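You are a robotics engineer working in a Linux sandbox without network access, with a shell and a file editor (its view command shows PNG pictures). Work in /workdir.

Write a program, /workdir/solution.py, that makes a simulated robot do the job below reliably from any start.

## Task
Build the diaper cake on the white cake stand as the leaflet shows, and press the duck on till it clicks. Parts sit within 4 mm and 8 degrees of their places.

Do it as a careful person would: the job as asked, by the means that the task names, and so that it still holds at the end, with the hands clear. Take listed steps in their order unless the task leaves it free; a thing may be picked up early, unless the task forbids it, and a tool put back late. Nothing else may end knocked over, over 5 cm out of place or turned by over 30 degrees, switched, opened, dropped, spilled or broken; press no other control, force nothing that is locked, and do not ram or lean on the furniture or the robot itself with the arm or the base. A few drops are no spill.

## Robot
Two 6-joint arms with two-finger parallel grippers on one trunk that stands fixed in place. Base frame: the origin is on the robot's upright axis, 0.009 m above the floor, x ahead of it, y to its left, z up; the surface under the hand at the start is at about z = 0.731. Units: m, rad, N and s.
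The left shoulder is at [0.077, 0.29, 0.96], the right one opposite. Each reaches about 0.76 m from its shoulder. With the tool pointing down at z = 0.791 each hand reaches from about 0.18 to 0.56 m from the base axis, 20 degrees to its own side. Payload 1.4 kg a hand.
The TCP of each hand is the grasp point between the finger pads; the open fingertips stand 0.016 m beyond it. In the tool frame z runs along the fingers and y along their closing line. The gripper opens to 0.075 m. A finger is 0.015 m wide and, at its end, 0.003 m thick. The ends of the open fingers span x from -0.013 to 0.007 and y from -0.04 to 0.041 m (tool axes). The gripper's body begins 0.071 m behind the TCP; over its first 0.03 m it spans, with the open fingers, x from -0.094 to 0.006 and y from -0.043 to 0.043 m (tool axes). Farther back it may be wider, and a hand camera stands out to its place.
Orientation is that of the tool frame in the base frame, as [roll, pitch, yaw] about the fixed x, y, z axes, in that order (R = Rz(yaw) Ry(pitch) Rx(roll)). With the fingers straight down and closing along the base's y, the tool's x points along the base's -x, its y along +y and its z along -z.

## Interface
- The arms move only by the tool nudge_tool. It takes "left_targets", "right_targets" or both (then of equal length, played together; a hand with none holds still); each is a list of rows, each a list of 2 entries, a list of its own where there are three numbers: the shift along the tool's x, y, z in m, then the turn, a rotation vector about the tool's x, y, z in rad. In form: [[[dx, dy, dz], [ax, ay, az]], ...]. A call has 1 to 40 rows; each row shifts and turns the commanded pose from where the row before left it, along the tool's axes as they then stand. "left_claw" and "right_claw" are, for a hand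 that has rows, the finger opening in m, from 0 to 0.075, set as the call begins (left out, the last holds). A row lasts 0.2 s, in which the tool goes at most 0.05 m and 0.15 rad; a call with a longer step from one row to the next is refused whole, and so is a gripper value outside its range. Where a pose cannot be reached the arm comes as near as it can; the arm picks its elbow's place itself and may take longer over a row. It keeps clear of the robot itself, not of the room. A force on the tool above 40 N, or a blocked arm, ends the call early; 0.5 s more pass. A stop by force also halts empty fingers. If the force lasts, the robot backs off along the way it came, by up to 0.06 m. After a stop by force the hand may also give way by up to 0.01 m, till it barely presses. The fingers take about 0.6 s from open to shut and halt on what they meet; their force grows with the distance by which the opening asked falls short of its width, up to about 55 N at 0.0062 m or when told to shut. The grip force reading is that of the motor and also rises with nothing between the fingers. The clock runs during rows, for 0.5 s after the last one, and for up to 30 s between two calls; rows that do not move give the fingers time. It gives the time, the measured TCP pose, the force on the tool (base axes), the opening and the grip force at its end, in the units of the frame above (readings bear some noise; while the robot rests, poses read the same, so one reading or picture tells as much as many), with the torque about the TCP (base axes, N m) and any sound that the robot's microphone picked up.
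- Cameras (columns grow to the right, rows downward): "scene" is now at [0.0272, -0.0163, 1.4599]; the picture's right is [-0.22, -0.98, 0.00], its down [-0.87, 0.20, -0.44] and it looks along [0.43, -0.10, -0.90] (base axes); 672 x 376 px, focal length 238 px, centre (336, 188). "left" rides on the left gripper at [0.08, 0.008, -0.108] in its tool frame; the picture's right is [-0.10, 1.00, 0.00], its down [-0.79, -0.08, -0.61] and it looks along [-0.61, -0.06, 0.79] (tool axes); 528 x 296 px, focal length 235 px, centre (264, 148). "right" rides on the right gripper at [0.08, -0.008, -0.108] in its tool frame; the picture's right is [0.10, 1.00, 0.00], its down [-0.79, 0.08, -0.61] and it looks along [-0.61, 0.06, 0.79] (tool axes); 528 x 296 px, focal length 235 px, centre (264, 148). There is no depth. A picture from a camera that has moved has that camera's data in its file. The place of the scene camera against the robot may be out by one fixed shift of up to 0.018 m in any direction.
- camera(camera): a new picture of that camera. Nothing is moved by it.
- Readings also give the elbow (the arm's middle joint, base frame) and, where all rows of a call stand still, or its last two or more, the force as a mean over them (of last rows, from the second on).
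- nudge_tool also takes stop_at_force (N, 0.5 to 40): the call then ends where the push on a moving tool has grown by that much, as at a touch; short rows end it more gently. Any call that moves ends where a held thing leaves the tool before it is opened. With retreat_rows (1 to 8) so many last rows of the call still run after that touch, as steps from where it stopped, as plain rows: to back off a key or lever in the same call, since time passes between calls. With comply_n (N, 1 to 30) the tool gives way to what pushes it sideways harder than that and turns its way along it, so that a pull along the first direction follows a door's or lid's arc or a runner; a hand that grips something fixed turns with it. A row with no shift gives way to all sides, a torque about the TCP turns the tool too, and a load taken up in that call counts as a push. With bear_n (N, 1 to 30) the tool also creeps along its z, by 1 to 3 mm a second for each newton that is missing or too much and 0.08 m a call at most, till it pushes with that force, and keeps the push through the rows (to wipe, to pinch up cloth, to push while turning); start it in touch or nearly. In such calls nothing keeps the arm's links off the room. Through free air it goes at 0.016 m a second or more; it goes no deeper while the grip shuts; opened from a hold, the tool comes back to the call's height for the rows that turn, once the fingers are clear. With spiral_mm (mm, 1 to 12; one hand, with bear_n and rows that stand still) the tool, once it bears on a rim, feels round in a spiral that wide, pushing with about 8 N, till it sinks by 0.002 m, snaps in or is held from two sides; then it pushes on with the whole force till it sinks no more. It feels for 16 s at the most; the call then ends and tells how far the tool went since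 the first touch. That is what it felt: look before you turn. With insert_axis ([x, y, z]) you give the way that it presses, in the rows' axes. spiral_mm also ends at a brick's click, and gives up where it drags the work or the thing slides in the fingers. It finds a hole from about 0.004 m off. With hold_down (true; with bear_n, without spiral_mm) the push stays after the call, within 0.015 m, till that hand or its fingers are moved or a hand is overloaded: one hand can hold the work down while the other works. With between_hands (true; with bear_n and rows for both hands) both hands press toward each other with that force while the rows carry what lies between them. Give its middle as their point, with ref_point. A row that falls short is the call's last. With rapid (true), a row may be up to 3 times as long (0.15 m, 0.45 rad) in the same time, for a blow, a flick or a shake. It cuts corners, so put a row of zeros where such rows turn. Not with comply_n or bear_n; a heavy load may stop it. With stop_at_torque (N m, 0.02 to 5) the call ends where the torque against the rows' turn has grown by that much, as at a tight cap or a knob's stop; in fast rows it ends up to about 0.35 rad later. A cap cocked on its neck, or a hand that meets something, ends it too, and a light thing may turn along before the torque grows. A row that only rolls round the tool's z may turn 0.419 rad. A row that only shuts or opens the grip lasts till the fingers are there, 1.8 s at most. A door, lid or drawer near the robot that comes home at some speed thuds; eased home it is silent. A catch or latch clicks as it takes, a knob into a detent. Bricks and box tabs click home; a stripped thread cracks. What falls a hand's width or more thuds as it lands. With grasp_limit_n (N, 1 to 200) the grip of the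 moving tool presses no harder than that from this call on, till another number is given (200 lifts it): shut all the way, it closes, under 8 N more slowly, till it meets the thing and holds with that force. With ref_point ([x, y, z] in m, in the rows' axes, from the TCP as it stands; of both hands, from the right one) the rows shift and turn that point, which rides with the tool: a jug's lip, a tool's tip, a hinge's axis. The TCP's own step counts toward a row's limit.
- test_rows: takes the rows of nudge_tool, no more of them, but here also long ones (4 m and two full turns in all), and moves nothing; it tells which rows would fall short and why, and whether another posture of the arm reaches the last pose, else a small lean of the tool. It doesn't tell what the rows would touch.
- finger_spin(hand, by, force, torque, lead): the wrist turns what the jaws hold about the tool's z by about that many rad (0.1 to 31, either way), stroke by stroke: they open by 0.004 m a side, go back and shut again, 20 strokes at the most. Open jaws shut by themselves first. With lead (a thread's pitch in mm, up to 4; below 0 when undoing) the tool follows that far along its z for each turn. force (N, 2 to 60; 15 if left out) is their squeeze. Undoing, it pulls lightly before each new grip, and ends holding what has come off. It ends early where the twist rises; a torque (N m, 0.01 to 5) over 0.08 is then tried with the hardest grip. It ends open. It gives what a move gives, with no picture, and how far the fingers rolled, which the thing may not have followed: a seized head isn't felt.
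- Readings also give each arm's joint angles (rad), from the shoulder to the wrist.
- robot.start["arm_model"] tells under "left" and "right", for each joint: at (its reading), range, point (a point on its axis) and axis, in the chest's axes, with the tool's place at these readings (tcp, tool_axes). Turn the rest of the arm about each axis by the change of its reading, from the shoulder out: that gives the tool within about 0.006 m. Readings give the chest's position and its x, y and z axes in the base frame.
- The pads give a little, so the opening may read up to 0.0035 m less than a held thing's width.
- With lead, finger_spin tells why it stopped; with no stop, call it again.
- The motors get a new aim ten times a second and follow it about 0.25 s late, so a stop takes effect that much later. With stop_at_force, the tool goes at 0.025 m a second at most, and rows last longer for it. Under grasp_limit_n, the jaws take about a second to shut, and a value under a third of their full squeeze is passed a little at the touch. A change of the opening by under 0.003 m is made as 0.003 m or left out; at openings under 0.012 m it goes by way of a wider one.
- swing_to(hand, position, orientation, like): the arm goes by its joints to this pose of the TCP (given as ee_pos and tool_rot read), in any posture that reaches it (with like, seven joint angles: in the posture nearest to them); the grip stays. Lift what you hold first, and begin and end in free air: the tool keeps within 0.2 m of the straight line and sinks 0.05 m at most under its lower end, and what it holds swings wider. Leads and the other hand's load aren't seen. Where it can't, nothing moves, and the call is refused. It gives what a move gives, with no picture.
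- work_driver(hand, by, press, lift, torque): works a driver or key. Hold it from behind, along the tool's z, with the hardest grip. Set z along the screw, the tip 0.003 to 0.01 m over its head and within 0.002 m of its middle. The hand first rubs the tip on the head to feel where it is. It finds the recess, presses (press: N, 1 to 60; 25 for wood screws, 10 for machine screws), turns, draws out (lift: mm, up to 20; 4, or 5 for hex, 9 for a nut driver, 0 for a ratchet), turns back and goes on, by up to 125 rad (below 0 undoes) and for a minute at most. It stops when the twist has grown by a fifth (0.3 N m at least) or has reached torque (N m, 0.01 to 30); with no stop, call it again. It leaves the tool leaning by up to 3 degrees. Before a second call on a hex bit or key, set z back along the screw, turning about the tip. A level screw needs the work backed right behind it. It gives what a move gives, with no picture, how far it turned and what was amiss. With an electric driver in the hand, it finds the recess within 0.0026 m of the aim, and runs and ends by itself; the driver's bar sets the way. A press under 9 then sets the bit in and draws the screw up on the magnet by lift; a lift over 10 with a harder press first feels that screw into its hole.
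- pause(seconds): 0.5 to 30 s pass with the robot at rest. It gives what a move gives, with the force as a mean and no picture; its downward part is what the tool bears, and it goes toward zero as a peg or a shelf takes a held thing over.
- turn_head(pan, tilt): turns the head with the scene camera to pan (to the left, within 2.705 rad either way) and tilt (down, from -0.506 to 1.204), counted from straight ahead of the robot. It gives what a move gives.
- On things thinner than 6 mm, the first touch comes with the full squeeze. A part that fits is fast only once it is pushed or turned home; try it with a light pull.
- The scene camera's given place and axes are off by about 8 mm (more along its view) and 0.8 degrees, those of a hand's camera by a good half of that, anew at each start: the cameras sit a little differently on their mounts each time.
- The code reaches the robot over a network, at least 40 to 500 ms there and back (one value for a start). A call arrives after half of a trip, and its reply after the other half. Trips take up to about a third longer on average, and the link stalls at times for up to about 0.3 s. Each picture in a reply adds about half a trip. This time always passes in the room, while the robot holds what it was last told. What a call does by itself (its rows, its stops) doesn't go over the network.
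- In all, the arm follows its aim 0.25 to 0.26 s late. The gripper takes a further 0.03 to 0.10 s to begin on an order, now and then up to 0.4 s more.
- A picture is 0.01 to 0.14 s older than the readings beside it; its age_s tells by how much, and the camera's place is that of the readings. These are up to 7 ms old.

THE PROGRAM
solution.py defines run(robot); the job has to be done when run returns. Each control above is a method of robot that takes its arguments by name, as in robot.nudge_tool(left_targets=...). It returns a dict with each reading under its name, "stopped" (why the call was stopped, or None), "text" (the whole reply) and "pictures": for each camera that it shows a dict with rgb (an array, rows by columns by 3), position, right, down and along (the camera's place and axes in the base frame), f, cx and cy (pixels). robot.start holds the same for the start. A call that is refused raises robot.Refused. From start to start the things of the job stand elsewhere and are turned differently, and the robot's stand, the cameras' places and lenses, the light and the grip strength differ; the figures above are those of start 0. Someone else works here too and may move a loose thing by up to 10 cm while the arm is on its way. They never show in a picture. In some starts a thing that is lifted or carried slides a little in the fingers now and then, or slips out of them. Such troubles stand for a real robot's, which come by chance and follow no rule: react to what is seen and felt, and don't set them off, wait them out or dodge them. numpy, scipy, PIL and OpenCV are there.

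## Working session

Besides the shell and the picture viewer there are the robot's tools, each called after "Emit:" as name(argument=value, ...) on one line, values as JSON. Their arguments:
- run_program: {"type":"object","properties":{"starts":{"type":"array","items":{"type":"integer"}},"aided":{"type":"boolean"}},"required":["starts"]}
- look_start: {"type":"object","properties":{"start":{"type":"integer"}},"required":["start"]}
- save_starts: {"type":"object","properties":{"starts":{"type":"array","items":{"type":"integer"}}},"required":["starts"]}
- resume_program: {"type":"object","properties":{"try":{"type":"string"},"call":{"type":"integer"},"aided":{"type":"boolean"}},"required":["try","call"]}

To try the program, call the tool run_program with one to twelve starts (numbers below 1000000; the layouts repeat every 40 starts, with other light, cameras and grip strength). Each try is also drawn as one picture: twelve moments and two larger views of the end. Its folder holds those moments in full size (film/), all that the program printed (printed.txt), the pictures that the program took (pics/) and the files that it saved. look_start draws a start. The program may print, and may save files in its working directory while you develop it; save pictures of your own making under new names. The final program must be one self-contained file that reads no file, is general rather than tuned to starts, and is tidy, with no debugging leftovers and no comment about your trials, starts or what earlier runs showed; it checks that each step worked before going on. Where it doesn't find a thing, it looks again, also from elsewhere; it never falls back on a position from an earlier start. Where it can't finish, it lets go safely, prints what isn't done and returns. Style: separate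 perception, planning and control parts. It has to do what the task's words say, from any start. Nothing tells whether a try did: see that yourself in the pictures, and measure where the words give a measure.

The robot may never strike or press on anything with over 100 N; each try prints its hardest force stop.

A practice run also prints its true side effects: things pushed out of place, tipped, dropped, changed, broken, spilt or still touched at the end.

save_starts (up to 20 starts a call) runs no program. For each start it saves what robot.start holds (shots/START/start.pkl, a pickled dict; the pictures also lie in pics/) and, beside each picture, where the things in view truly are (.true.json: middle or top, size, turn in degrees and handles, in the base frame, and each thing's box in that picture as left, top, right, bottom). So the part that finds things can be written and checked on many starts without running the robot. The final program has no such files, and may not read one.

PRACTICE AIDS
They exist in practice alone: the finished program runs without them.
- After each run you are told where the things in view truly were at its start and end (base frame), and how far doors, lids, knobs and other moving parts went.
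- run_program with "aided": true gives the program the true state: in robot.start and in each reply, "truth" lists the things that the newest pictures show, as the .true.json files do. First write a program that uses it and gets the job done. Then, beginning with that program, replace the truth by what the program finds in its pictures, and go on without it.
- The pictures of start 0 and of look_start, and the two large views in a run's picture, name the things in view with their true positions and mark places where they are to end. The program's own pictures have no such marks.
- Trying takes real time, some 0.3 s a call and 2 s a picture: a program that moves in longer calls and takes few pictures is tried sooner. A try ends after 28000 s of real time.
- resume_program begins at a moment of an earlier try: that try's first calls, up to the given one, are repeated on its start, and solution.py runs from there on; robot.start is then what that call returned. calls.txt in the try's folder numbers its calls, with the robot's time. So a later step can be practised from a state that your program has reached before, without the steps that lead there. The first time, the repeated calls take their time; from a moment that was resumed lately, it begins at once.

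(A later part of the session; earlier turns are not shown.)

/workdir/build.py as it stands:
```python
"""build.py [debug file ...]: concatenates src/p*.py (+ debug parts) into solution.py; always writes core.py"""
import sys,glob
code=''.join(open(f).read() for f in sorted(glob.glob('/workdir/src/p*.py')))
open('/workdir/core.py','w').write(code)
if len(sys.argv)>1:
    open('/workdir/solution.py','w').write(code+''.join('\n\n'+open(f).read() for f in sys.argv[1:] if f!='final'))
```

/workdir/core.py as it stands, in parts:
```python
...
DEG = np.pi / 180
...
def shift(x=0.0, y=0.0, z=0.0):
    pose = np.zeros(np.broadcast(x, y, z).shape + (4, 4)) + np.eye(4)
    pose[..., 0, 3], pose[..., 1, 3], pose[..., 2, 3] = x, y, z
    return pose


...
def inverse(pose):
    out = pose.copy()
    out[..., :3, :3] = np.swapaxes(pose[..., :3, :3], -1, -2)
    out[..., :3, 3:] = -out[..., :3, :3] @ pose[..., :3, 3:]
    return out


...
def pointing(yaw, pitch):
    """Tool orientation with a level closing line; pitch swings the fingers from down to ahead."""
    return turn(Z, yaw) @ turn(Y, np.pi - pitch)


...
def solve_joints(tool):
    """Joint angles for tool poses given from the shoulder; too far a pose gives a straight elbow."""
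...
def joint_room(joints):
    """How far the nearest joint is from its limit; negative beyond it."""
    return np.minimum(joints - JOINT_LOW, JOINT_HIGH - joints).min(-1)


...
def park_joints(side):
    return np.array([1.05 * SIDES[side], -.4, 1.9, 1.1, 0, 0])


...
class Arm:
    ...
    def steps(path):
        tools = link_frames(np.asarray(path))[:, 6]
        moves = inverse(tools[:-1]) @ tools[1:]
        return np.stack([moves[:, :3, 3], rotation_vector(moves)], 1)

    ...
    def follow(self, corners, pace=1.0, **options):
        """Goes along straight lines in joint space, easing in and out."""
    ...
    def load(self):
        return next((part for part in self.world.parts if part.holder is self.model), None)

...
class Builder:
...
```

```bash
cd /workdir && cat > e8.py <<'EOF'
def run(robot):
    b = Builder(robot); arm = b.arms['right']; rng = np.random.default_rng(1); out = []
    b.arms['left'].follow([[b.arms['left'].model.joints[0], .1, 1.6, 1.3, 0, 0], park_joints('left')])
    home = np.array([0.2, .45, 1.3, 1.1, 0, 0]); arm.follow([[arm.model.joints[0], .1, 1.6, 1.3, 0, 0], [.2, .1, 1.3, 1.1, 0, 0]])
    while len(out) < 700:
        x, y = rng.uniform(.17, .36), rng.uniform(-.6, .2)
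        R = pointing(rng.uniform(-np.pi, np.pi), rng.choice([0, 0, 15, 30, 45, 60, 90]) * DEG)
        zs = np.linspace(.25, .02, 30)
        q = solve_joints(inverse(arm.model.nominal_shoulder) @ shift(x, y, zs) @ R)
        q = q[joint_room(q) > .01]
        if len(q) < 10 or abs(np.diff(q, axis=0)).max() > .2: continue
        far = np.r_[q[0, 0] * .3, .1, 1.2, q[0, 3:]]
        path = np.vstack([np.linspace(arm.aim, far, 5), np.linspace(far, q[0], 6)[1:-1], q])
        try: r = robot.test_rows(right_targets=arm.steps(path).round(7).tolist())
        except robot.Refused as e: r = {'text': 'refused ' + str(e)}
        out.append((path[1:], r['text']))
    pickle.dump(out, open('body.pkl', 'wb'))
EOF
python build.py dbg.py e8.py
```

```text
(no output)
```

Emit:
run_program(starts=[7], aided=true)

```text
start 7: the program ran to its end; ended at 127 s after 702 calls; force stops 0; side effects: none; picture: runs/018_start7/film.png
truly, at the start (base frame, m): cake stand middle [0.512, 0.056, 0.853], turned -177.0 degrees; ribbon band middle [0.529, 0.272, 0.771], turned -97.0 degrees; cake tier middle [0.707, -0.161, 0.77], turned 145.0 degrees; diaper roll middle [0.375, 0.259, 0.791], turned 33.0 degrees; diaper roll middle [0.294, 0.161, 0.791], turned -87.0 degrees; diaper roll middle [0.354, 0.084, 0.791], turned 74.0 degrees; diaper roll middle [0.371, -0.05, 0.791], turned 31.0 degrees; diaper roll middle [0.278, 0.227, 0.791], turned -176.0 degrees; diaper roll middle [0.423, 0.402, 0.791], turned -9.0 degrees; diaper roll middle [0.3, 0.344, 0.791], turned -102.0 degrees; terry roll middle [0.349, -0.232, 0.791], turned 47.0 degrees; terry roll middle [0.517, -0.346, 0.791], turned 21.0 degrees; terry roll middle [0.359, -0.135, 0.791], turned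 -16.0 degrees; terry roll middle [0.35, -0.311, 0.791], turned 172.0 degrees; duck topper middle [0.461, -0.163, 0.765], turned -148.0 degrees; diaper cake leaflet middle [0.74, 0.26, 0.881], turned -87.0 degrees
truly, at the end (base frame, m): cake stand middle [0.512, 0.056, 0.853], turned -177.0 degrees; ribbon band middle [0.529, 0.272, 0.771], turned -97.0 degrees; cake tier middle [0.707, -0.161, 0.77], turned 145.0 degrees; diaper roll middle [0.375, 0.259, 0.791], turned 33.0 degrees; diaper roll middle [0.294, 0.161, 0.791], turned -87.0 degrees; diaper roll middle [0.354, 0.084, 0.791], turned 74.0 degrees; diaper roll middle [0.371, -0.05, 0.791], turned 31.0 degrees; diaper roll middle [0.278, 0.227, 0.791], turned -176.0 degrees; diaper roll middle [0.423, 0.402, 0.791], turned -9.0 degrees; diaper roll middle [0.3, 0.344, 0.791], turned -102.0 degrees; terry roll middle [0.349, -0.232, 0.791], turned 47.0 degrees; terry roll middle [0.517, -0.346, 0.791], turned 21.0 degrees; terry roll middle [0.359, -0.135, 0.791], turned -16.0 degrees; terry roll middle [0.35, -0.311, 0.791], turned 172.0 degrees; duck topper middle [0.461, -0.163, 0.765], turned -148.0 degrees; wide purple spool middle [0.349, 0.683, 0.783], turned 2.0 degrees
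```

```bash
cd /workdir && python - <<'EOF'
import pickle,re,collections
o=pickle.load(open('runs/018_start7/body.pkl','rb'))
c=collections.Counter(re.sub(r'[-\d.]+(, [-\d.]+)*','#',t)[:130] for p,t in o)
for k,v in c.most_common(8): print(v,k)
print([t for p,t in o if 'body' in t][0][:600])
EOF
```

```text
443 every row is in reach
251 right hand would fall short: row # (row #: the arm would meet the robot's body; short by # m and # rad; no clear posture reaches t
6 right hand would fall short: row # (row #: the arm would meet the robot's body; short by # m and # rad; another posture of the arm
right hand would fall short: row 27, 28, 29 (row 27: the arm would meet the robot's body; short by 0.008 m and 0.0 rad; no clear posture reaches the last pose from here; it does with the tool turned by [-0.035, 0.262, 0.0] rad about the base axes)
```

```bash
cd /workdir && wc -l src/*.py && cat src/p0_model.py src/p1_see.py
```

```text
  244 src/p0_model.py
  508 src/p1_see.py
  285 src/p2_world.py
  390 src/p3_plan.py
  172 src/p4_control.py
  327 src/p5_job.py
 1926 total
"""Builds the diaper cake: band, seven diaper rolls, tier, four terry rolls, duck.

The file has five parts: models, perception, planning, control and the job itself.
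Poses are 4 x 4 matrices in a world frame: the base frame, moved up so that the table top is z = 0.
"""
import functools
import itertools

import cv2
import numpy as np
from scipy import ndimage
from scipy.optimize import least_squares
from scipy.sparse import csgraph
from scipy.spatial.transform import Rotation

# ======================================================================================
# Models: geometry, the arms and the parts
# ======================================================================================

X, Y, Z = range(3)
DEG = np.pi / 180
SIDES = {'left': 1, 'right': -1}


class Failed(Exception):
    """A step did not work."""


class Slipped(Failed):
    """A part has left the fingers."""


def shift(x=0.0, y=0.0, z=0.0):
    pose = np.zeros(np.broadcast(x, y, z).shape + (4, 4)) + np.eye(4)
    pose[..., 0, 3], pose[..., 1, 3], pose[..., 2, 3] = x, y, z
    return pose


def turn(axis, angle):
    pose = np.zeros(np.shape(angle) + (4, 4)) + np.eye(4)
    i, j = (axis + 1) % 3, (axis + 2) % 3
    pose[..., i, i] = pose[..., j, j] = np.cos(angle)
    pose[..., j, i], pose[..., i, j] = np.sin(angle), -np.sin(angle)
    return pose


def make_pose(position, rotation):
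    pose = shift(*position)
    pose[:3, :3] = rotation.as_matrix()
    return pose


def inverse(pose):
    out = pose.copy()
    out[..., :3, :3] = np.swapaxes(pose[..., :3, :3], -1, -2)
    out[..., :3, 3:] = -out[..., :3, :3] @ pose[..., :3, 3:]
    return out


def carry(pose, points):
    """The points (n x 3), given in the pose's frame, in the frame outside it."""
    return points @ np.swapaxes(pose[..., :3, :3], -1, -2) + pose[..., None, :3, 3]


def displaced(pose, step):
    """The pose shifted by step[:3] and turned about its own origin by step[3:]."""
    out = pose.copy()
    out[:3, :3] = cv2.Rodrigues(np.array(step[3:], float))[0] @ pose[:3, :3]
    out[:3, 3] += step[:3]
    return out


def mirrored(pose):
    """The pose of a symmetric thing as a mirror across y shows it."""
    flip = np.diag([1, -1, 1, 1])
    return flip @ pose @ flip


def rotation_vector(pose):
    return Rotation.from_matrix(pose[..., :3, :3]).as_rotvec()


def length(vectors):
    return np.sqrt(np.sum(np.square(vectors), -1))


def heading(vector):
    return np.arctan2(vector[..., 1], vector[..., 0])


def wrap(angle):
    return (angle + np.pi) % (2 * np.pi) - np.pi


def round_angles(count):
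    return np.arange(count) * 2 * np.pi / count


def circle(radius, z, angles):
    return np.stack(np.broadcast_arrays(radius * np.cos(angles), radius * np.sin(angles), z), -1)


def grid(*axes):
    return np.stack(np.meshgrid(*axes, indexing='ij'), -1).reshape(-1, len(axes)).astype(float)


def pointing(yaw, pitch):
    """Tool orientation with a level closing line; pitch swings the fingers from down to ahead."""
    return turn(Z, yaw) @ turn(Y, np.pi - pitch)


# ---- The arms ----

TABLE_HEIGHT = 0.738  # nominal; the cameras find the true one
JOINT_AXES = (Z, Y, Y, Y, X, Z)
LINKS = shift(*np.array([[.02, 0, 0], [0, 0, .264], [-.06, 0, .245], [0, 0, .074], [0, 0, 0],
                         [.044, 0, .1663]]).T)
JOINT_LOW = np.array([-2.0, -1.5, 0.34, -1.53, -1.5, -2.05])
JOINT_HIGH = np.array([2.0, 2.05, 3.0, 1.53, 1.5, 2.05])
WIDE_OPEN = 0.075


def link_frames(joints):
    """The frames of the six joints and of the tool, from the shoulder."""
    frames, pose = [], np.eye(4)
    for i, axis in enumerate(JOINT_AXES):
        frames.append(pose @ turn(axis, joints[..., i]))
        pose = frames[-1] @ LINKS[i]
    return np.stack(frames + [pose], -3)


def solve_joints(tool):
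    """Joint angles for tool poses given from the shoulder; too far a pose gives a straight elbow."""
    wrist = (tool @ inverse(LINKS[5]))[..., :3, 3]
    swing = heading(wrist)
    local = turn(Z, -swing) @ tool
    slope = np.arctan2(local[..., 0, 2], local[..., 2, 2]) % (2 * np.pi)
    out = length(wrist[..., :2]) - LINKS[0, X, 3] - LINKS[3, Z, 3] * np.sin(slope)
    up = wrist[..., 2] - LINKS[3, Z, 3] * np.cos(slope)
    upper, fore = length(LINKS[1:3, :3, 3])
    bend = np.arccos(np.clip((out ** 2 + up ** 2 - upper ** 2 - fore ** 2) / (2 * upper * fore), -1, 1))
    shoulder = np.arctan2(out, up) - np.arctan2(fore * np.sin(bend), upper + fore * np.cos(bend))
    elbow = bend - np.arctan2(LINKS[2, X, 3], LINKS[2, Z, 3])
    return np.stack([swing, shoulder, elbow, slope - shoulder - elbow,
                     np.arcsin(np.clip(-local[..., 1, 2], -1, 1)),
                     np.arctan2(local[..., 1, 0], local[..., 1, 1])], -1)


def joint_room(joints):
    """How far the nearest joint is from its limit; negative beyond it."""
    return np.minimum(joints - JOINT_LOW, JOINT_HIGH - joints).min(-1)


def ball_row(start, end, radius, count):
    return np.c_[np.linspace(start, end, count), np.full(count, radius)]


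def finger_balls():
    """One finger as balls (x, y, z, radius) in the tool frame, with its pad at y = 0."""
    rows = []
    for z in (.0145, .011, .007, .003, -.002, -.007, -.013, -.019, -.026, -.034, -.043, -.053):
        radius = np.interp(z, (-.055, -.046, -.014, .013), (.0233, .0195, .0065, .003)) / 2
        back = np.interp(z, (-.058, -.044, .0134, .016), (-.085, -.0573, -.009, -.005)) + radius
        front = .0072 - radius
        count = int((front - back) / max(.005, radius)) + 2
        rows.append(ball_row((back, radius, z), (front, radius, z), radius, count))
    corners = [[.004, .0205, -.055, .004], [.0045, .0168, -.046, .0035], [.0045, .0105, -.03, .003]]
    return np.vstack(rows + [corners, ball_row((-.082, .019, -.057), (-.052, .018, -.052), .009, 4)])


FINGER_BALLS = finger_balls()
PALM_BALLS = np.vstack([ball_row((x, -.031, -.075), (x, .031, -.075), .014, 5)
                        for x in np.linspace(-.082, -.006, 6)])
CAMERA_BALLS = np.vstack([ball_row((-.01, 0, -.118), (.07, 0, -.118), .008, 9),
                          ball_row((.087, -.008, -.118), (.087, .008, -.118), .016, 2)])
MOTOR_BALLS = np.vstack([ball_row((-.044, 0, -.11), (-.044, 0, -.185), .034, 4),
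                         ball_row((-.086, -.012, -.103), (-.086, .012, -.103), .02, 2)])
LINK_BALLS = {1: ball_row((0, 0, .1), (0, 0, .264), .042, 5),
              2: ball_row((-.06, 0, .01), (-.06, 0, .245), .036, 7),
              3: ball_row((-.065, 0, .02), (-.065, 0, .074), .038, 2)}


def hand_pieces(gap):
    """The hand as groups of balls in the tool frame: two fingers, palm, motor, camera."""
    finger = FINGER_BALLS + [0, gap / 2, 0, 0]
    return [finger, finger * [1, -1, 1, 1], PALM_BALLS, MOTOR_BALLS, CAMERA_BALLS]


# ---- The parts ----

WOOD, WHITE, BLUE, YELLOW, TAN, VAGUE = range(6)
PLATE_TOP, DISC_TOP, HUB_TOP, DOWEL_TOP, PEG_TOP = 0.014, 0.020, 0.066, 0.197, 0.210
ROLL_RADIUS, ROLL_HEIGHT = 0.021, 0.085
TIER_FLOOR = 0.003


class Kind:
    """A part's shape: tubes (inner radius, outer radius, bottom, top, colour) about its z axis
    and eggs (centre, half axes, tilt about y, colour). VAGUE pieces give no outline."""

    def __init__(self, name, count, tubes, eggs=(), roughness=0.0003, rounding=0.0):
        self.name, self.count, self.tubes = name, count, tubes
        self.roughness, self.rounding = roughness, rounding
        self.eggs = [(shift(*centre) @ turn(Y, tilt), np.array(half), colour)
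                     for centre, half, tilt, colour in eggs]
        self.radius = max([tube[1] for tube in tubes] + [abs(c[X]) + h[X] for c, h, _, _ in eggs])
        self.height = max([tube[3] for tube in tubes] + [c[Z] + h[Z] for c, h, _, _ in eggs])
        self.size = np.hypot(self.radius, self.height / 2)

    def distance(self, points):
        """Signed distance from the shape of points given in its frame."""
        across, up = np.hypot(points[..., X], points[..., Y]), points[..., Z]
        nearest = np.full(up.shape, np.inf)
        for inner, outer, bottom, top, _ in self.tubes:
            a = np.maximum(across - outer, inner - across) if inner else across - outer
            b = np.maximum(up - top, bottom - up)
            nearest = np.minimum(nearest, np.where((a > 0) & (b > 0), np.hypot(a, b), np.maximum(a, b)))
        for frame, half, _ in self.eggs:
            unit = carry(inverse(frame), points) / half + 1e-9
            nearest = np.minimum(nearest, length(unit) * (length(unit) - 1) / length(unit / half))
        return nearest


STAND = Kind('cake stand', 1, [(0, .0999, .001, PLATE_TOP, WHITE), (0, .07, PLATE_TOP, DISC_TOP, WHITE),
                               (0, .0276, DISC_TOP, .0578, TAN), (0, .025, .0578, HUB_TOP, VAGUE),
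                               (0, .008, HUB_TOP, DOWEL_TOP, TAN), (0, .0049, DOWEL_TOP, .2087, TAN)])
BAND = Kind('ribbon band', 1, [(.0728, .0757, 0, .0457, WHITE), (.0757, .0759, .0048, .04, BLUE)])
TIER = Kind('cake tier', 1, [(.0085, .0602, .001, TIER_FLOOR, WHITE), (.0538, .0566, TIER_FLOOR, .0433, WHITE),
                             (.0566, .0568, .0079, .0391, BLUE)])
DIAPER = Kind('diaper roll', 7, [(0, ROLL_RADIUS, 0, .0843, WHITE), (ROLL_RADIUS, .0212, .0398, .0436, TAN)],
              roughness=0.0005, rounding=0.0038)
TERRY = Kind('terry roll', 4, [(0, ROLL_RADIUS, 0, .0843, YELLOW), (ROLL_RADIUS, .0212, .0396, .0439, WHITE)],
             roughness=0.0005, rounding=0.0038)
DUCK = Kind('duck topper', 1, [(0, .016, 0, .016, BLUE)],
            [((0, 0, .0302), (.0268, .0185, .0161), 0, YELLOW), ((.012, 0, .053), (.0131,) * 3, 0, YELLOW),
             ((-.0242, 0, .0391), (.0092, .0056, .0049), .67, YELLOW),
             ((.027, 0, .052), (.007, .0065, .003), 0, VAGUE)])
KINDS = (STAND, BAND, TIER, DUCK, TERRY, DIAPER)
ROLLS, RINGS = (DIAPER, TERRY), (BAND, TIER)
BOW = -90 * DEG  # where a ring has its bow, in its own frame

# How things rest on the table when they are not upright.
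DUCK_LYING = shift(0, .029, .026) @ turn(Y, -4.6 * DEG) @ turn(X, 106 * DEG)
ROLL_LYING = shift(-ROLL_HEIGHT / 2, 0, ROLL_RADIUS) @ turn(Y, 90 * DEG)


# ======================================================================================
# Perception: one Kalman filter holds the errors of arms and cameras and the parts' poses.
# Each picture corrects it by how far the parts' outlines lie from where they are expected.
# ======================================================================================

def on_table(spread, yaw=0.0):
    """Uncertainty of a pose that can only slide and turn on its support."""
    return np.array([spread, spread, 0, 0, 0, yaw])


def all_ways(spread, angle):
    return np.repeat([spread, angle], 3)


class Belief:
    """Mean and covariance of all small corrections, in slots of six numbers."""

    def __init__(self):
        self.mean, self.cov = np.zeros(0), np.zeros((0, 0))

    @property
    def state(self):
        return self.mean.copy(), self.cov.copy()

    @state.setter
    def state(self, state):
        self.mean, self.cov = state[0].copy(), state[1].copy()

    def new_slot(self, spread):
        slot = len(self.mean) + np.arange(6)
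        self.mean, self.cov = np.pad(self.mean, (0, 6)), np.pad(self.cov, (0, 6))
        self.loosen([slot], spread)
        return slot

    def loosen(self, slots, spread):
        """Allows for one unknown change that all these slots share."""
        for a in slots:
            for b in slots:
                self.cov[a, b] += np.square(spread)

    def restart(self, slot, spread):
        self.mean[slot] = self.cov[slot] = self.cov[:, slot] = 0
        self.loosen([slot], spread)

    def effect(self, slot, origin, axes=np.eye(3)):
        """The world motion (shift at the world's origin, turn) per unit of each number."""
        motion = np.zeros((6, len(self.mean)))
        motion[:3, slot[:3]] = motion[3:, slot[3:]] = axes
        motion[:3, slot[3:]] = np.cross(origin, axes.T).T
        return motion


class ArmModel:
    """Where an arm truly is, given its readings."""

    def __init__(self, belief, side):
        self.belief, self.side = belief, side
        self.nominal_shoulder = shift(.06, .3 * SIDES[side], .96 - TABLE_HEIGHT)
        self.shoulder_slot = belief.new_slot([.003, .003, .003, .015, .015, 0])
        self.offset_slot = belief.new_slot([.012, .015, .02, .03, .03, .03])
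        self.slack_slot = belief.new_slot([.0015, .0007, .0007, .001, .002, .002])
        self.sag_slot = belief.new_slot([0, .006, .006, .01, .01, .01])
        self.tool_slot = belief.new_slot(all_ways(.002, .01))
        self.joints, self.gap = np.zeros(6), WIDE_OPEN
        self.slack = np.zeros(6)  # from -1 to 1: which way each joint moved last
        self.mount = None  # the hand camera in the tool frame
        self.calibrated = False
        self.setbacks = []  # joint angles at which something went wrong

    @property
    def shoulder(self):
        return displaced(self.nominal_shoulder, self.belief.mean[self.shoulder_slot])

    @property
    def tool_error(self):
        return displaced(np.eye(4), self.belief.mean[self.tool_slot])

    @property
    def tool(self):
        return self.frames(self.joints, self.slack)[6]

    @staticmethod
    def levers(joints):
        """The lever with which the hand's weight turns each joint."""
        frames = link_frames(joints)
        axes = np.stack([frames[..., i, :3, axis] for i, axis in enumerate(JOINT_AXES)], -2)
        arm = carry(frames[..., 6, :, :], np.array([[-.025, 0, -.09]])) - frames[..., :6, :3, 3]
        return axes[..., Y] * arm[..., X] - axes[..., X] * arm[..., Y]

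    def joint_errors(self, joints, slack):
        mean = self.belief.mean
        return mean[self.offset_slot] + mean[self.slack_slot] * slack + mean[self.sag_slot] * self.levers(joints)

    def frames(self, joints, slack=0.0):
        frames = self.shoulder @ link_frames(joints + self.joint_errors(joints, slack))
        frames[..., 6, :, :] = frames[..., 6, :, :] @ self.tool_error
        return frames

    def solve(self, tool, slack=0.0):
        """The readings at which the tool truly has this pose."""
        joints = solve_joints(inverse(self.shoulder) @ tool @ inverse(self.tool_error))
        return joints - self.joint_errors(joints - self.belief.mean[self.offset_slot], slack)

    def effect(self):
        frames = self.frames(self.joints, self.slack)
        motion = (self.belief.effect(self.shoulder_slot, frames[0, :3, 3])
                  + self.belief.effect(self.tool_slot, frames[6, :3, 3], frames[6, :3, :3]))
        axes = frames[range(6), :3, JOINT_AXES]
        per_joint = np.c_[np.cross(frames[:6, :3, 3], axes), axes].T
        motion[:, self.offset_slot] = per_joint
        motion[:, self.slack_slot] = per_joint * self.slack
        motion[:, self.sag_slot] = per_joint * self.levers(self.joints)
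< truncated lines 367-507 >
... in shapes:
        middle = pose[:3, 3] + pose[:3, Z] * kind.height / 2 - eye
        chosen = np.flatnonzero(middle @ middle - (unit @ middle) ** 2 < (kind.size + .002) ** 2)
        start, way = (eye - pose[:3, 3]) @ pose[:3, :3], rays[chosen] @ pose[:3, :3] + 1e-12
        flat = way[:, X] ** 2 + way[:, Y] ** 2
        closest = -(way[:, :2] @ start[:2]) / flat
        miss = start[:2] @ start[:2] - closest ** 2 * flat
        for inner, outer, bottom, top, colour in kind.tubes:
            bore, half = np.sqrt(np.maximum(np.square([[inner], [outer]]) - miss, 0) / flat)
            ends = (np.array([[bottom], [top]]) - start[Z]) / way[:, Z]
            entry = np.maximum(closest - half, ends.min(0))
            entry = np.where(abs(entry - closest) < bore, closest + bore, entry)
            meet(chosen, entry, entry < np.minimum(closest + half, ends.max(0)), colour)
        for frame, half, colour in kind.eggs:
            origin, along = (start - frame[:3, 3]) @ frame[:3, :3] / half, way @ frame[:3, :3] / half
            a, b = np.sum(along ** 2, 1), along @ origin
            root = b * b - a * (origin @ origin - 1)
            meet(chosen, (-b - np.sqrt(abs(root))) / a, root > 0, colour)
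    return depth, colours


def outline(kind, eye, spacing):
    """Points and tangents, in the part's frame, of its rims and of its contours from the eye."""
    points, tangents = [], []
    for inner, outer, bottom, top, _ in kind.tubes:
        for radius, z in grid([inner, outer] if inner else [outer], [bottom, top]):
            angles = round_angles(int(2 * np.pi * radius / spacing) + 6)
            points.append(circle(radius, z, angles))
            tangents.append(circle(1, 0, angles + np.pi / 2))
        if length(eye[:2]) > outer:
            heights = np.linspace(bottom, top, int((top - bottom) / spacing) + 3)[1:-1]
            for sign in (1, -1):
                points.append(circle(outer, heights, heading(eye) + sign * np.arccos(outer / length(eye[:2]))))
                tangents.append(np.tile([0, 0, 1.], (len(heights), 1)))
    for frame, half, _ in kind.eggs:
        toward = (eye - frame[:3, 3]) @ frame[:3, :3] / half
        far = max(length(toward), 1.01)
        plane = np.linalg.svd(toward[None])[2][[1, 2, 0]]
        angles = round_angles(int(2 * np.pi * half.max() / spacing) + 6)
        points.append(carry(frame, (circle(np.sqrt(1 - far ** -2), 0, angles) @ plane + toward / far ** 2) * half))
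        tangents.append((circle(1, 0, angles + np.pi / 2) @ plane * half / half.max()) @ frame[:3, :3].T)
    return np.vstack(points), np.vstack(tangents)


class Edges:
    """The edges that a view should show of the shapes, and where it does show them."""

    def __init__(self, view, shapes):
        points, tangents, owner = [], [], []
        for i, (kind, pose) in enumerate(shapes):
            eye = (view.eye - pose[:3, 3]) @ pose[:3, :3]
            spacing = np.clip(3 * length(eye - [0, 0, kind.height / 2]) / view.focal, .002, .006)
            local, along = outline(kind, eye, spacing)
            points.append(carry(pose, local))
            tangents.append(along @ pose[:3, :3].T)
            owner.append(np.full(len(local), i))
        points, tangents, owner = np.vstack(points), np.vstack(tangents), np.concatenate(owner)
        pixels, depth = view.project(points), view.depth(points)
        along = view.project(points + 1e-4 * tangents) - pixels
        normals = along[:, ::-1] * [1, -1] / (length(along)[:, None] + 1e-12)
        keep = np.flatnonzero((depth > .03) & view.shows(pixels))
        beside = pixels[keep, None] + np.array([[-1.8], [-.08], [.08], [1.8]]) * normals[keep, None]
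        rays = view.rays(beside.reshape(-1, 2))
        met, colours = cast_rays(view.eye, rays, shapes)
        colours[(colours == WOOD) & ~view.room.shows_table(view.eye, rays)] = WHITE
        met, colours = met.reshape(-1, 4), colours.reshape(-1, 4)
        clean = (colours[:, 0] == colours[:, 1]) & (colours[:, 2] == colours[:, 3]) & (colours != VAGUE).all(1)
        met, colours = met[:, 1:3], colours[:, 1:3]
        clean &= (abs(met.min(1) - depth[keep]) < .005) & ((colours[:, 0] != colours[:, 1]) | (np.ptp(met, axis=1) > .015))
        keep, colours = keep[clean], np.where(colours == TAN, WOOD, colours)[clean]
        self.view, self.owner, self.points, self.depth = view, owner[keep], points[keep], depth[keep]
        self.pixels, self.normals, self.colours = pixels[keep], normals[keep], colours
        self.front = met[clean].argmin(1)
        self.bold = colours[:, 0] != colours[:, 1]
        # Seen aslant, a rounded rim lies inside the sharp one.
        facing = self.gradient()[:, :3] / length(self.gradient()[:, :3])[:, None]
        slant = np.arcsin(abs(np.sum(facing * np.array([pose[:3, Z] for _, pose in shapes])[self.owner], 1)).clip(0, 1))
        inset = np.array([kind.rounding for kind, _ in shapes])[self.owner] * (np.sin(slant) + np.cos(slant) - 1)
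        self.points += facing * (inset * (2 * self.front - 1) * (np.ptp(met[clean], axis=1) > .015))[:, None]
        self.pixels = view.project(self.points)

    def across(self, image, offsets):
        return sample(image, self.pixels[:, None] + offsets[..., None] * self.normals[:, None])

    def find(self, reach):
        """How far along its normal each edge is seen, in pixels, and whether it is seen at all."""
        rows, widest = np.arange(len(self.pixels)), np.ceil(np.max(reach))
        offsets = np.arange(-widest - 2.5, widest + 2.6, .5)

        def sides(profile, lags):
            return [sum(profile[:, 5 + sign * k:len(offsets) - 5 + sign * k] for k in lags) / len(lags)
                    for sign in (-1, 1)]

        before, after = sides(self.across(self.view.colours, offsets), (2, 3, 4, 5))
        first, second = self.colours.T
        change = ((before - after)[rows, :, first] + (after - before)[rows, :, second]) / 2
        own = np.where(self.front[:, None] == 0, before[rows, :, first], after[rows, :, second])
        step = length(np.subtract(*sides(self.across(self.view.rgb, offsets), (1, 2, 3))))
        score = change + .5 * own * step / (step + 30) * np.where(self.bold, .4, 1)[:, None]
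        relative = offsets[5:-5] / np.reshape(reach, (-1, 1))
        best = np.where(abs(relative) <= 1, score * (1 - .3 * relative ** 2), -1).argmax(1)
        found, fine = offsets[5:-5][best], np.arange(-3, 3.1, .25)
        between = (fine[1:] + fine[:-1]) / 2
        for _ in range(2):
            profile = self.across(self.view.rgb, found[:, None] + fine)
            contrast = profile[:, -9:-4].mean(1) - profile[:, 4:9].mean(1)
            slope = np.maximum(np.einsum('nkc,nc->nk', np.diff(profile, axis=1), contrast), 0)
            weight = slope ** 2 * np.exp(-(between / 2) ** 4)
            found = found + weight @ between / (weight.sum(1) + 1e-9)
        return found, score[rows, best] > np.where(self.bold, .25, .19)

    def gradient(self):
        """Pixels that each edge moves along its normal per unit of world motion of its part."""
        view = self.view
        slant = np.sum(self.normals * (self.pixels - view.centre), 1) / view.focal
        pull = (view.focal / self.depth)[:, None] * np.c_[self.normals, -slant] @ view.pose[:3, :3].T
        return np.c_[pull, np.cross(self.points, pull)]


def fit_outlines(belief, view, camera, parts, limit):
    """Corrects the belief by one view. camera() gives the camera's pose and its effect matrix.
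    Returns, for each part, how many of its edges were expected and the share that was there."""
    prior, spread = belief.mean.copy(), belief.cov
    roughness = np.array([part.kind.roughness for part in parts])
    for narrowing in (1, .7, .45, .25, .12, .05, 0):
        view.pose, camera_effect = camera()
        edges = Edges(view, [(part.kind, part.pose) for part in parts])
        if len(edges.owner) < 5:
            belief.mean = prior
            return {part: (0, 0.0) for part in parts}
        gradient, slopes = edges.gradient(), np.zeros((len(edges.owner), len(prior)))
        for i in np.unique(edges.owner):
            slopes[edges.owner == i] = gradient[edges.owner == i] @ (parts[i].effect() - camera_effect)
        noise = np.hypot(.3, roughness[edges.owner] * view.focal / edges.depth)
        doubt = narrowing * np.minimum(3 * np.sqrt(abs(np.sum(slopes @ spread * slopes, 1))), limit)
        offsets, seen = edges.find(np.maximum(doubt, 1.5 + 1.5 * noise))
        crowd = 1 + np.bincount(edges.owner, seen)[edges.owner] / 25
        trust = seen * np.where(edges.bold, 1, .5 / (1 + (doubt / 4) ** 2)) / (crowd * (noise ** 2 + (doubt / 8) ** 2))
        before, left = belief.mean, offsets
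        for softness in (2, 1.4, 1, 1):
            weight = trust / (1 + (left / (softness * np.maximum(2 * noise, .4 * doubt))) ** 2) ** 2
            weighted = slopes.T * weight
            cov = np.linalg.solve(np.eye(len(prior)) + spread @ (weighted @ slopes), spread)
            belief.mean = prior + cov @ (weighted @ (offsets + slopes @ (before - prior)))
            left = offsets - slopes @ (belief.mean - before)
        if doubt.max() < 2.5:
            break
    belief.cov, view.pose = (cov + cov.T) / 2, camera()[0]
    expected = np.bincount(edges.owner, edges.bold, len(parts))
    matched = np.bincount(edges.owner, edges.bold & seen & (abs(left) < .6 + 2 * noise), len(parts))
    return {part: (int(n), hits / max(n, 1)) for part, n, hits in zip(parts, expected, matched)}


def borne_out(support, parts):
    """How many edges of these parts were expected, and the share of them that was there."""
    edges, shares = np.reshape([support[part] for part in parts], (-1, 2)).T
    return edges.sum(), edges @ shares / max(edges.sum(), 1)


def presence(view, shape, shapes):
    """The share of the shape that is in sight, its whole area in pixels, and the shares of what is
    in sight that have its colours and that are bare wood."""
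    kind, pose = shape
    middle = pose[:3] @ [0, 0, kind.height / 2, 1]
    if view.depth(middle) < .05:
        return 0.0, 0.0, 0.0, 0.0
    steps, step = np.linspace(*np.array([-1.3, 1.3]) * kind.size * view.focal / view.depth(middle), 41, retstep=True)
    pixels = view.project(middle) + grid(steps, steps)
    depth, colours = cast_rays(view.eye, view.rays(pixels), [shape])
    coloured = np.isin(colours, (WHITE, BLUE, YELLOW))
    in_sight = coloured & view.shows(pixels) & (depth <= cast_rays(view.eye, view.rays(pixels), shapes)[0])
    if not in_sight.any():
        return 0.0, 0.0, 0.0, 0.0
    row, column = view.index(pixels[in_sight])
    return (in_sight.sum() / coloured.sum(), coloured.sum() * step ** 2,
            view.colours[row, column, colours[in_sight]].mean(), view.colours[row, column, WOOD].mean())


BOW_TURNS = round_angles(180)


def bow_evidence(view, shape, shapes):
    """For each turn of a ring, the blue pixels less the others where its bow would stand out from it."""
    kind, pose = shape
    width, height = view.size
    depth, colours = (a.reshape(width, height).T
                      for a in cast_rays(view.eye, view.rays(grid(range(width), range(height))), shapes))
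    gain = view.colours @ [-.4, -.4, 1, -.4] * (view.hidden == 0) * ~ndimage.binary_dilation(colours == BLUE)
    radius = kind.tubes[-1][1]
    out, along, up = grid(np.linspace(-.001, .003, 5), np.linspace(-1, 1, 61), np.linspace(-1, 1, 15)).T
    wings = np.c_[radius + out, .33 * radius * along, .0255 + .004 * up * (1 + abs(along))]
    points = carry(pose @ turn(Z, BOW_TURNS + BOW), wings)
    row, column = view.index(view.project(points))
    pixels = np.sort(np.where(view.depth(points) < depth[row, column], row * width + column, 0))
    return np.sum(gain.ravel()[pixels[:, 1:]] * (np.diff(pixels) > 0), 1)


def rough_turn(view, shapes):
    """The turn of the camera, in its own axes, that best lays the outlines on the picture."""
    edges = Edges(view, shapes)
    pixels, normals, (first, second) = edges.pixels[edges.bold], edges.normals[edges.bold], edges.colours[edges.bold].T
    rays = view.rays(np.r_[pixels - 3 * normals, pixels + 3 * normals]) @ view.pose[:3, :3]
    right, wrong = np.r_[first, second], np.r_[second, first]
    turns = grid(np.arange(-.15, .151, .015), np.arange(-.15, .151, .015), np.arange(-.1, .11, .05))
    scores = []
    for matrix in Rotation.from_rotvec(turns).as_matrix():
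        row, column = view.index(view.project(view.eye + rays @ matrix @ view.pose[:3, :3].T))
        scores.append(np.sum((view.colours[row, column, right] - view.colours[row, column, wrong])
                             * (view.hidden[row, column] == 0)))
    return turns[np.argmax(scores)]


FINGER_CONTOUR = np.array([[6.5, 23.3, -55.3], [7.5, 19.5, -46], [7.2, 6.2, -14], [7.1, 1.6, 13],
                           [4.5, .2, 16], [-9, 0, 13.4], [-57.3, 2.3, -43.8]]) / 1000


def finger_contour(gap):
    """Points and tangents of the fingers' contour as the hand's own camera sees it."""
    points, tangents = [], []
    for sign in (1, -1):
        corners = (FINGER_CONTOUR + [0, gap / 2, 0]) * [1, sign, 1]
        for start, end, count in zip(corners, corners[1:], (6, 14, 6, 1, 3, 10)[:6 if gap > .03 else 4]):
            points.append(start + (.05 + .9 * (np.arange(count)[:, None] + .5) / count) * (end - start))
            tangents.append(np.tile(sign * (end - start), (count, 1)))
    return np.vstack(points), np.vstack(tangents)


def fit_mount(told, shots):
    """The hand camera's true pose in the tool frame, from (view, finger gap) pairs."""
    scale, step = all_ways(.0035, .005), np.zeros(6)
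    contours = [finger_contour(gap) for _, gap in shots]

    def project(view, points, at):
        view.pose = displaced(told, at * scale)
        return view.project(points)

    for reach in (24, 14, 8, 5, 3):
        matches = []
        for (view, _), (points, tangents) in zip(shots, contours):
            pixels = project(view, points, step)
            along = project(view, points + 1e-3 * tangents, step) - pixels
            normals = along[:, ::-1] * [-1, 1] / length(along)[:, None]
            offsets = np.arange(-reach - 2, reach + 2.1, .25)
            grey = sample(view.rgb.mean(2), pixels[:, None] + offsets[:, None] * normals[:, None])
            rise = np.maximum(grey[:, 12:-4] - grey[:, 4:-12], 0) * soft_step((85 - grey[:, :-16]) / 10)
            weight = rise ** 2 * (abs(np.arange(rise.shape[1]) - rise.argmax(1)[:, None]) < 8)
            found = pixels + normals * (weight @ offsets[8:-8] / (weight.sum(1) + 1e-9))[:, None]
            matches.append((view, points, found, normals * (rise.max(1) > 15)[:, None]))

        def misfit(at):
            return np.concatenate([np.sum((project(v, p, at) - f) * n, 1) / .4 for v, p, f, n in matches] + [at])

        step = least_squares(misfit, step, loss='soft_l1', f_scale=max(1, reach / 3)).x
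    return displaced(told, step * scale)
```

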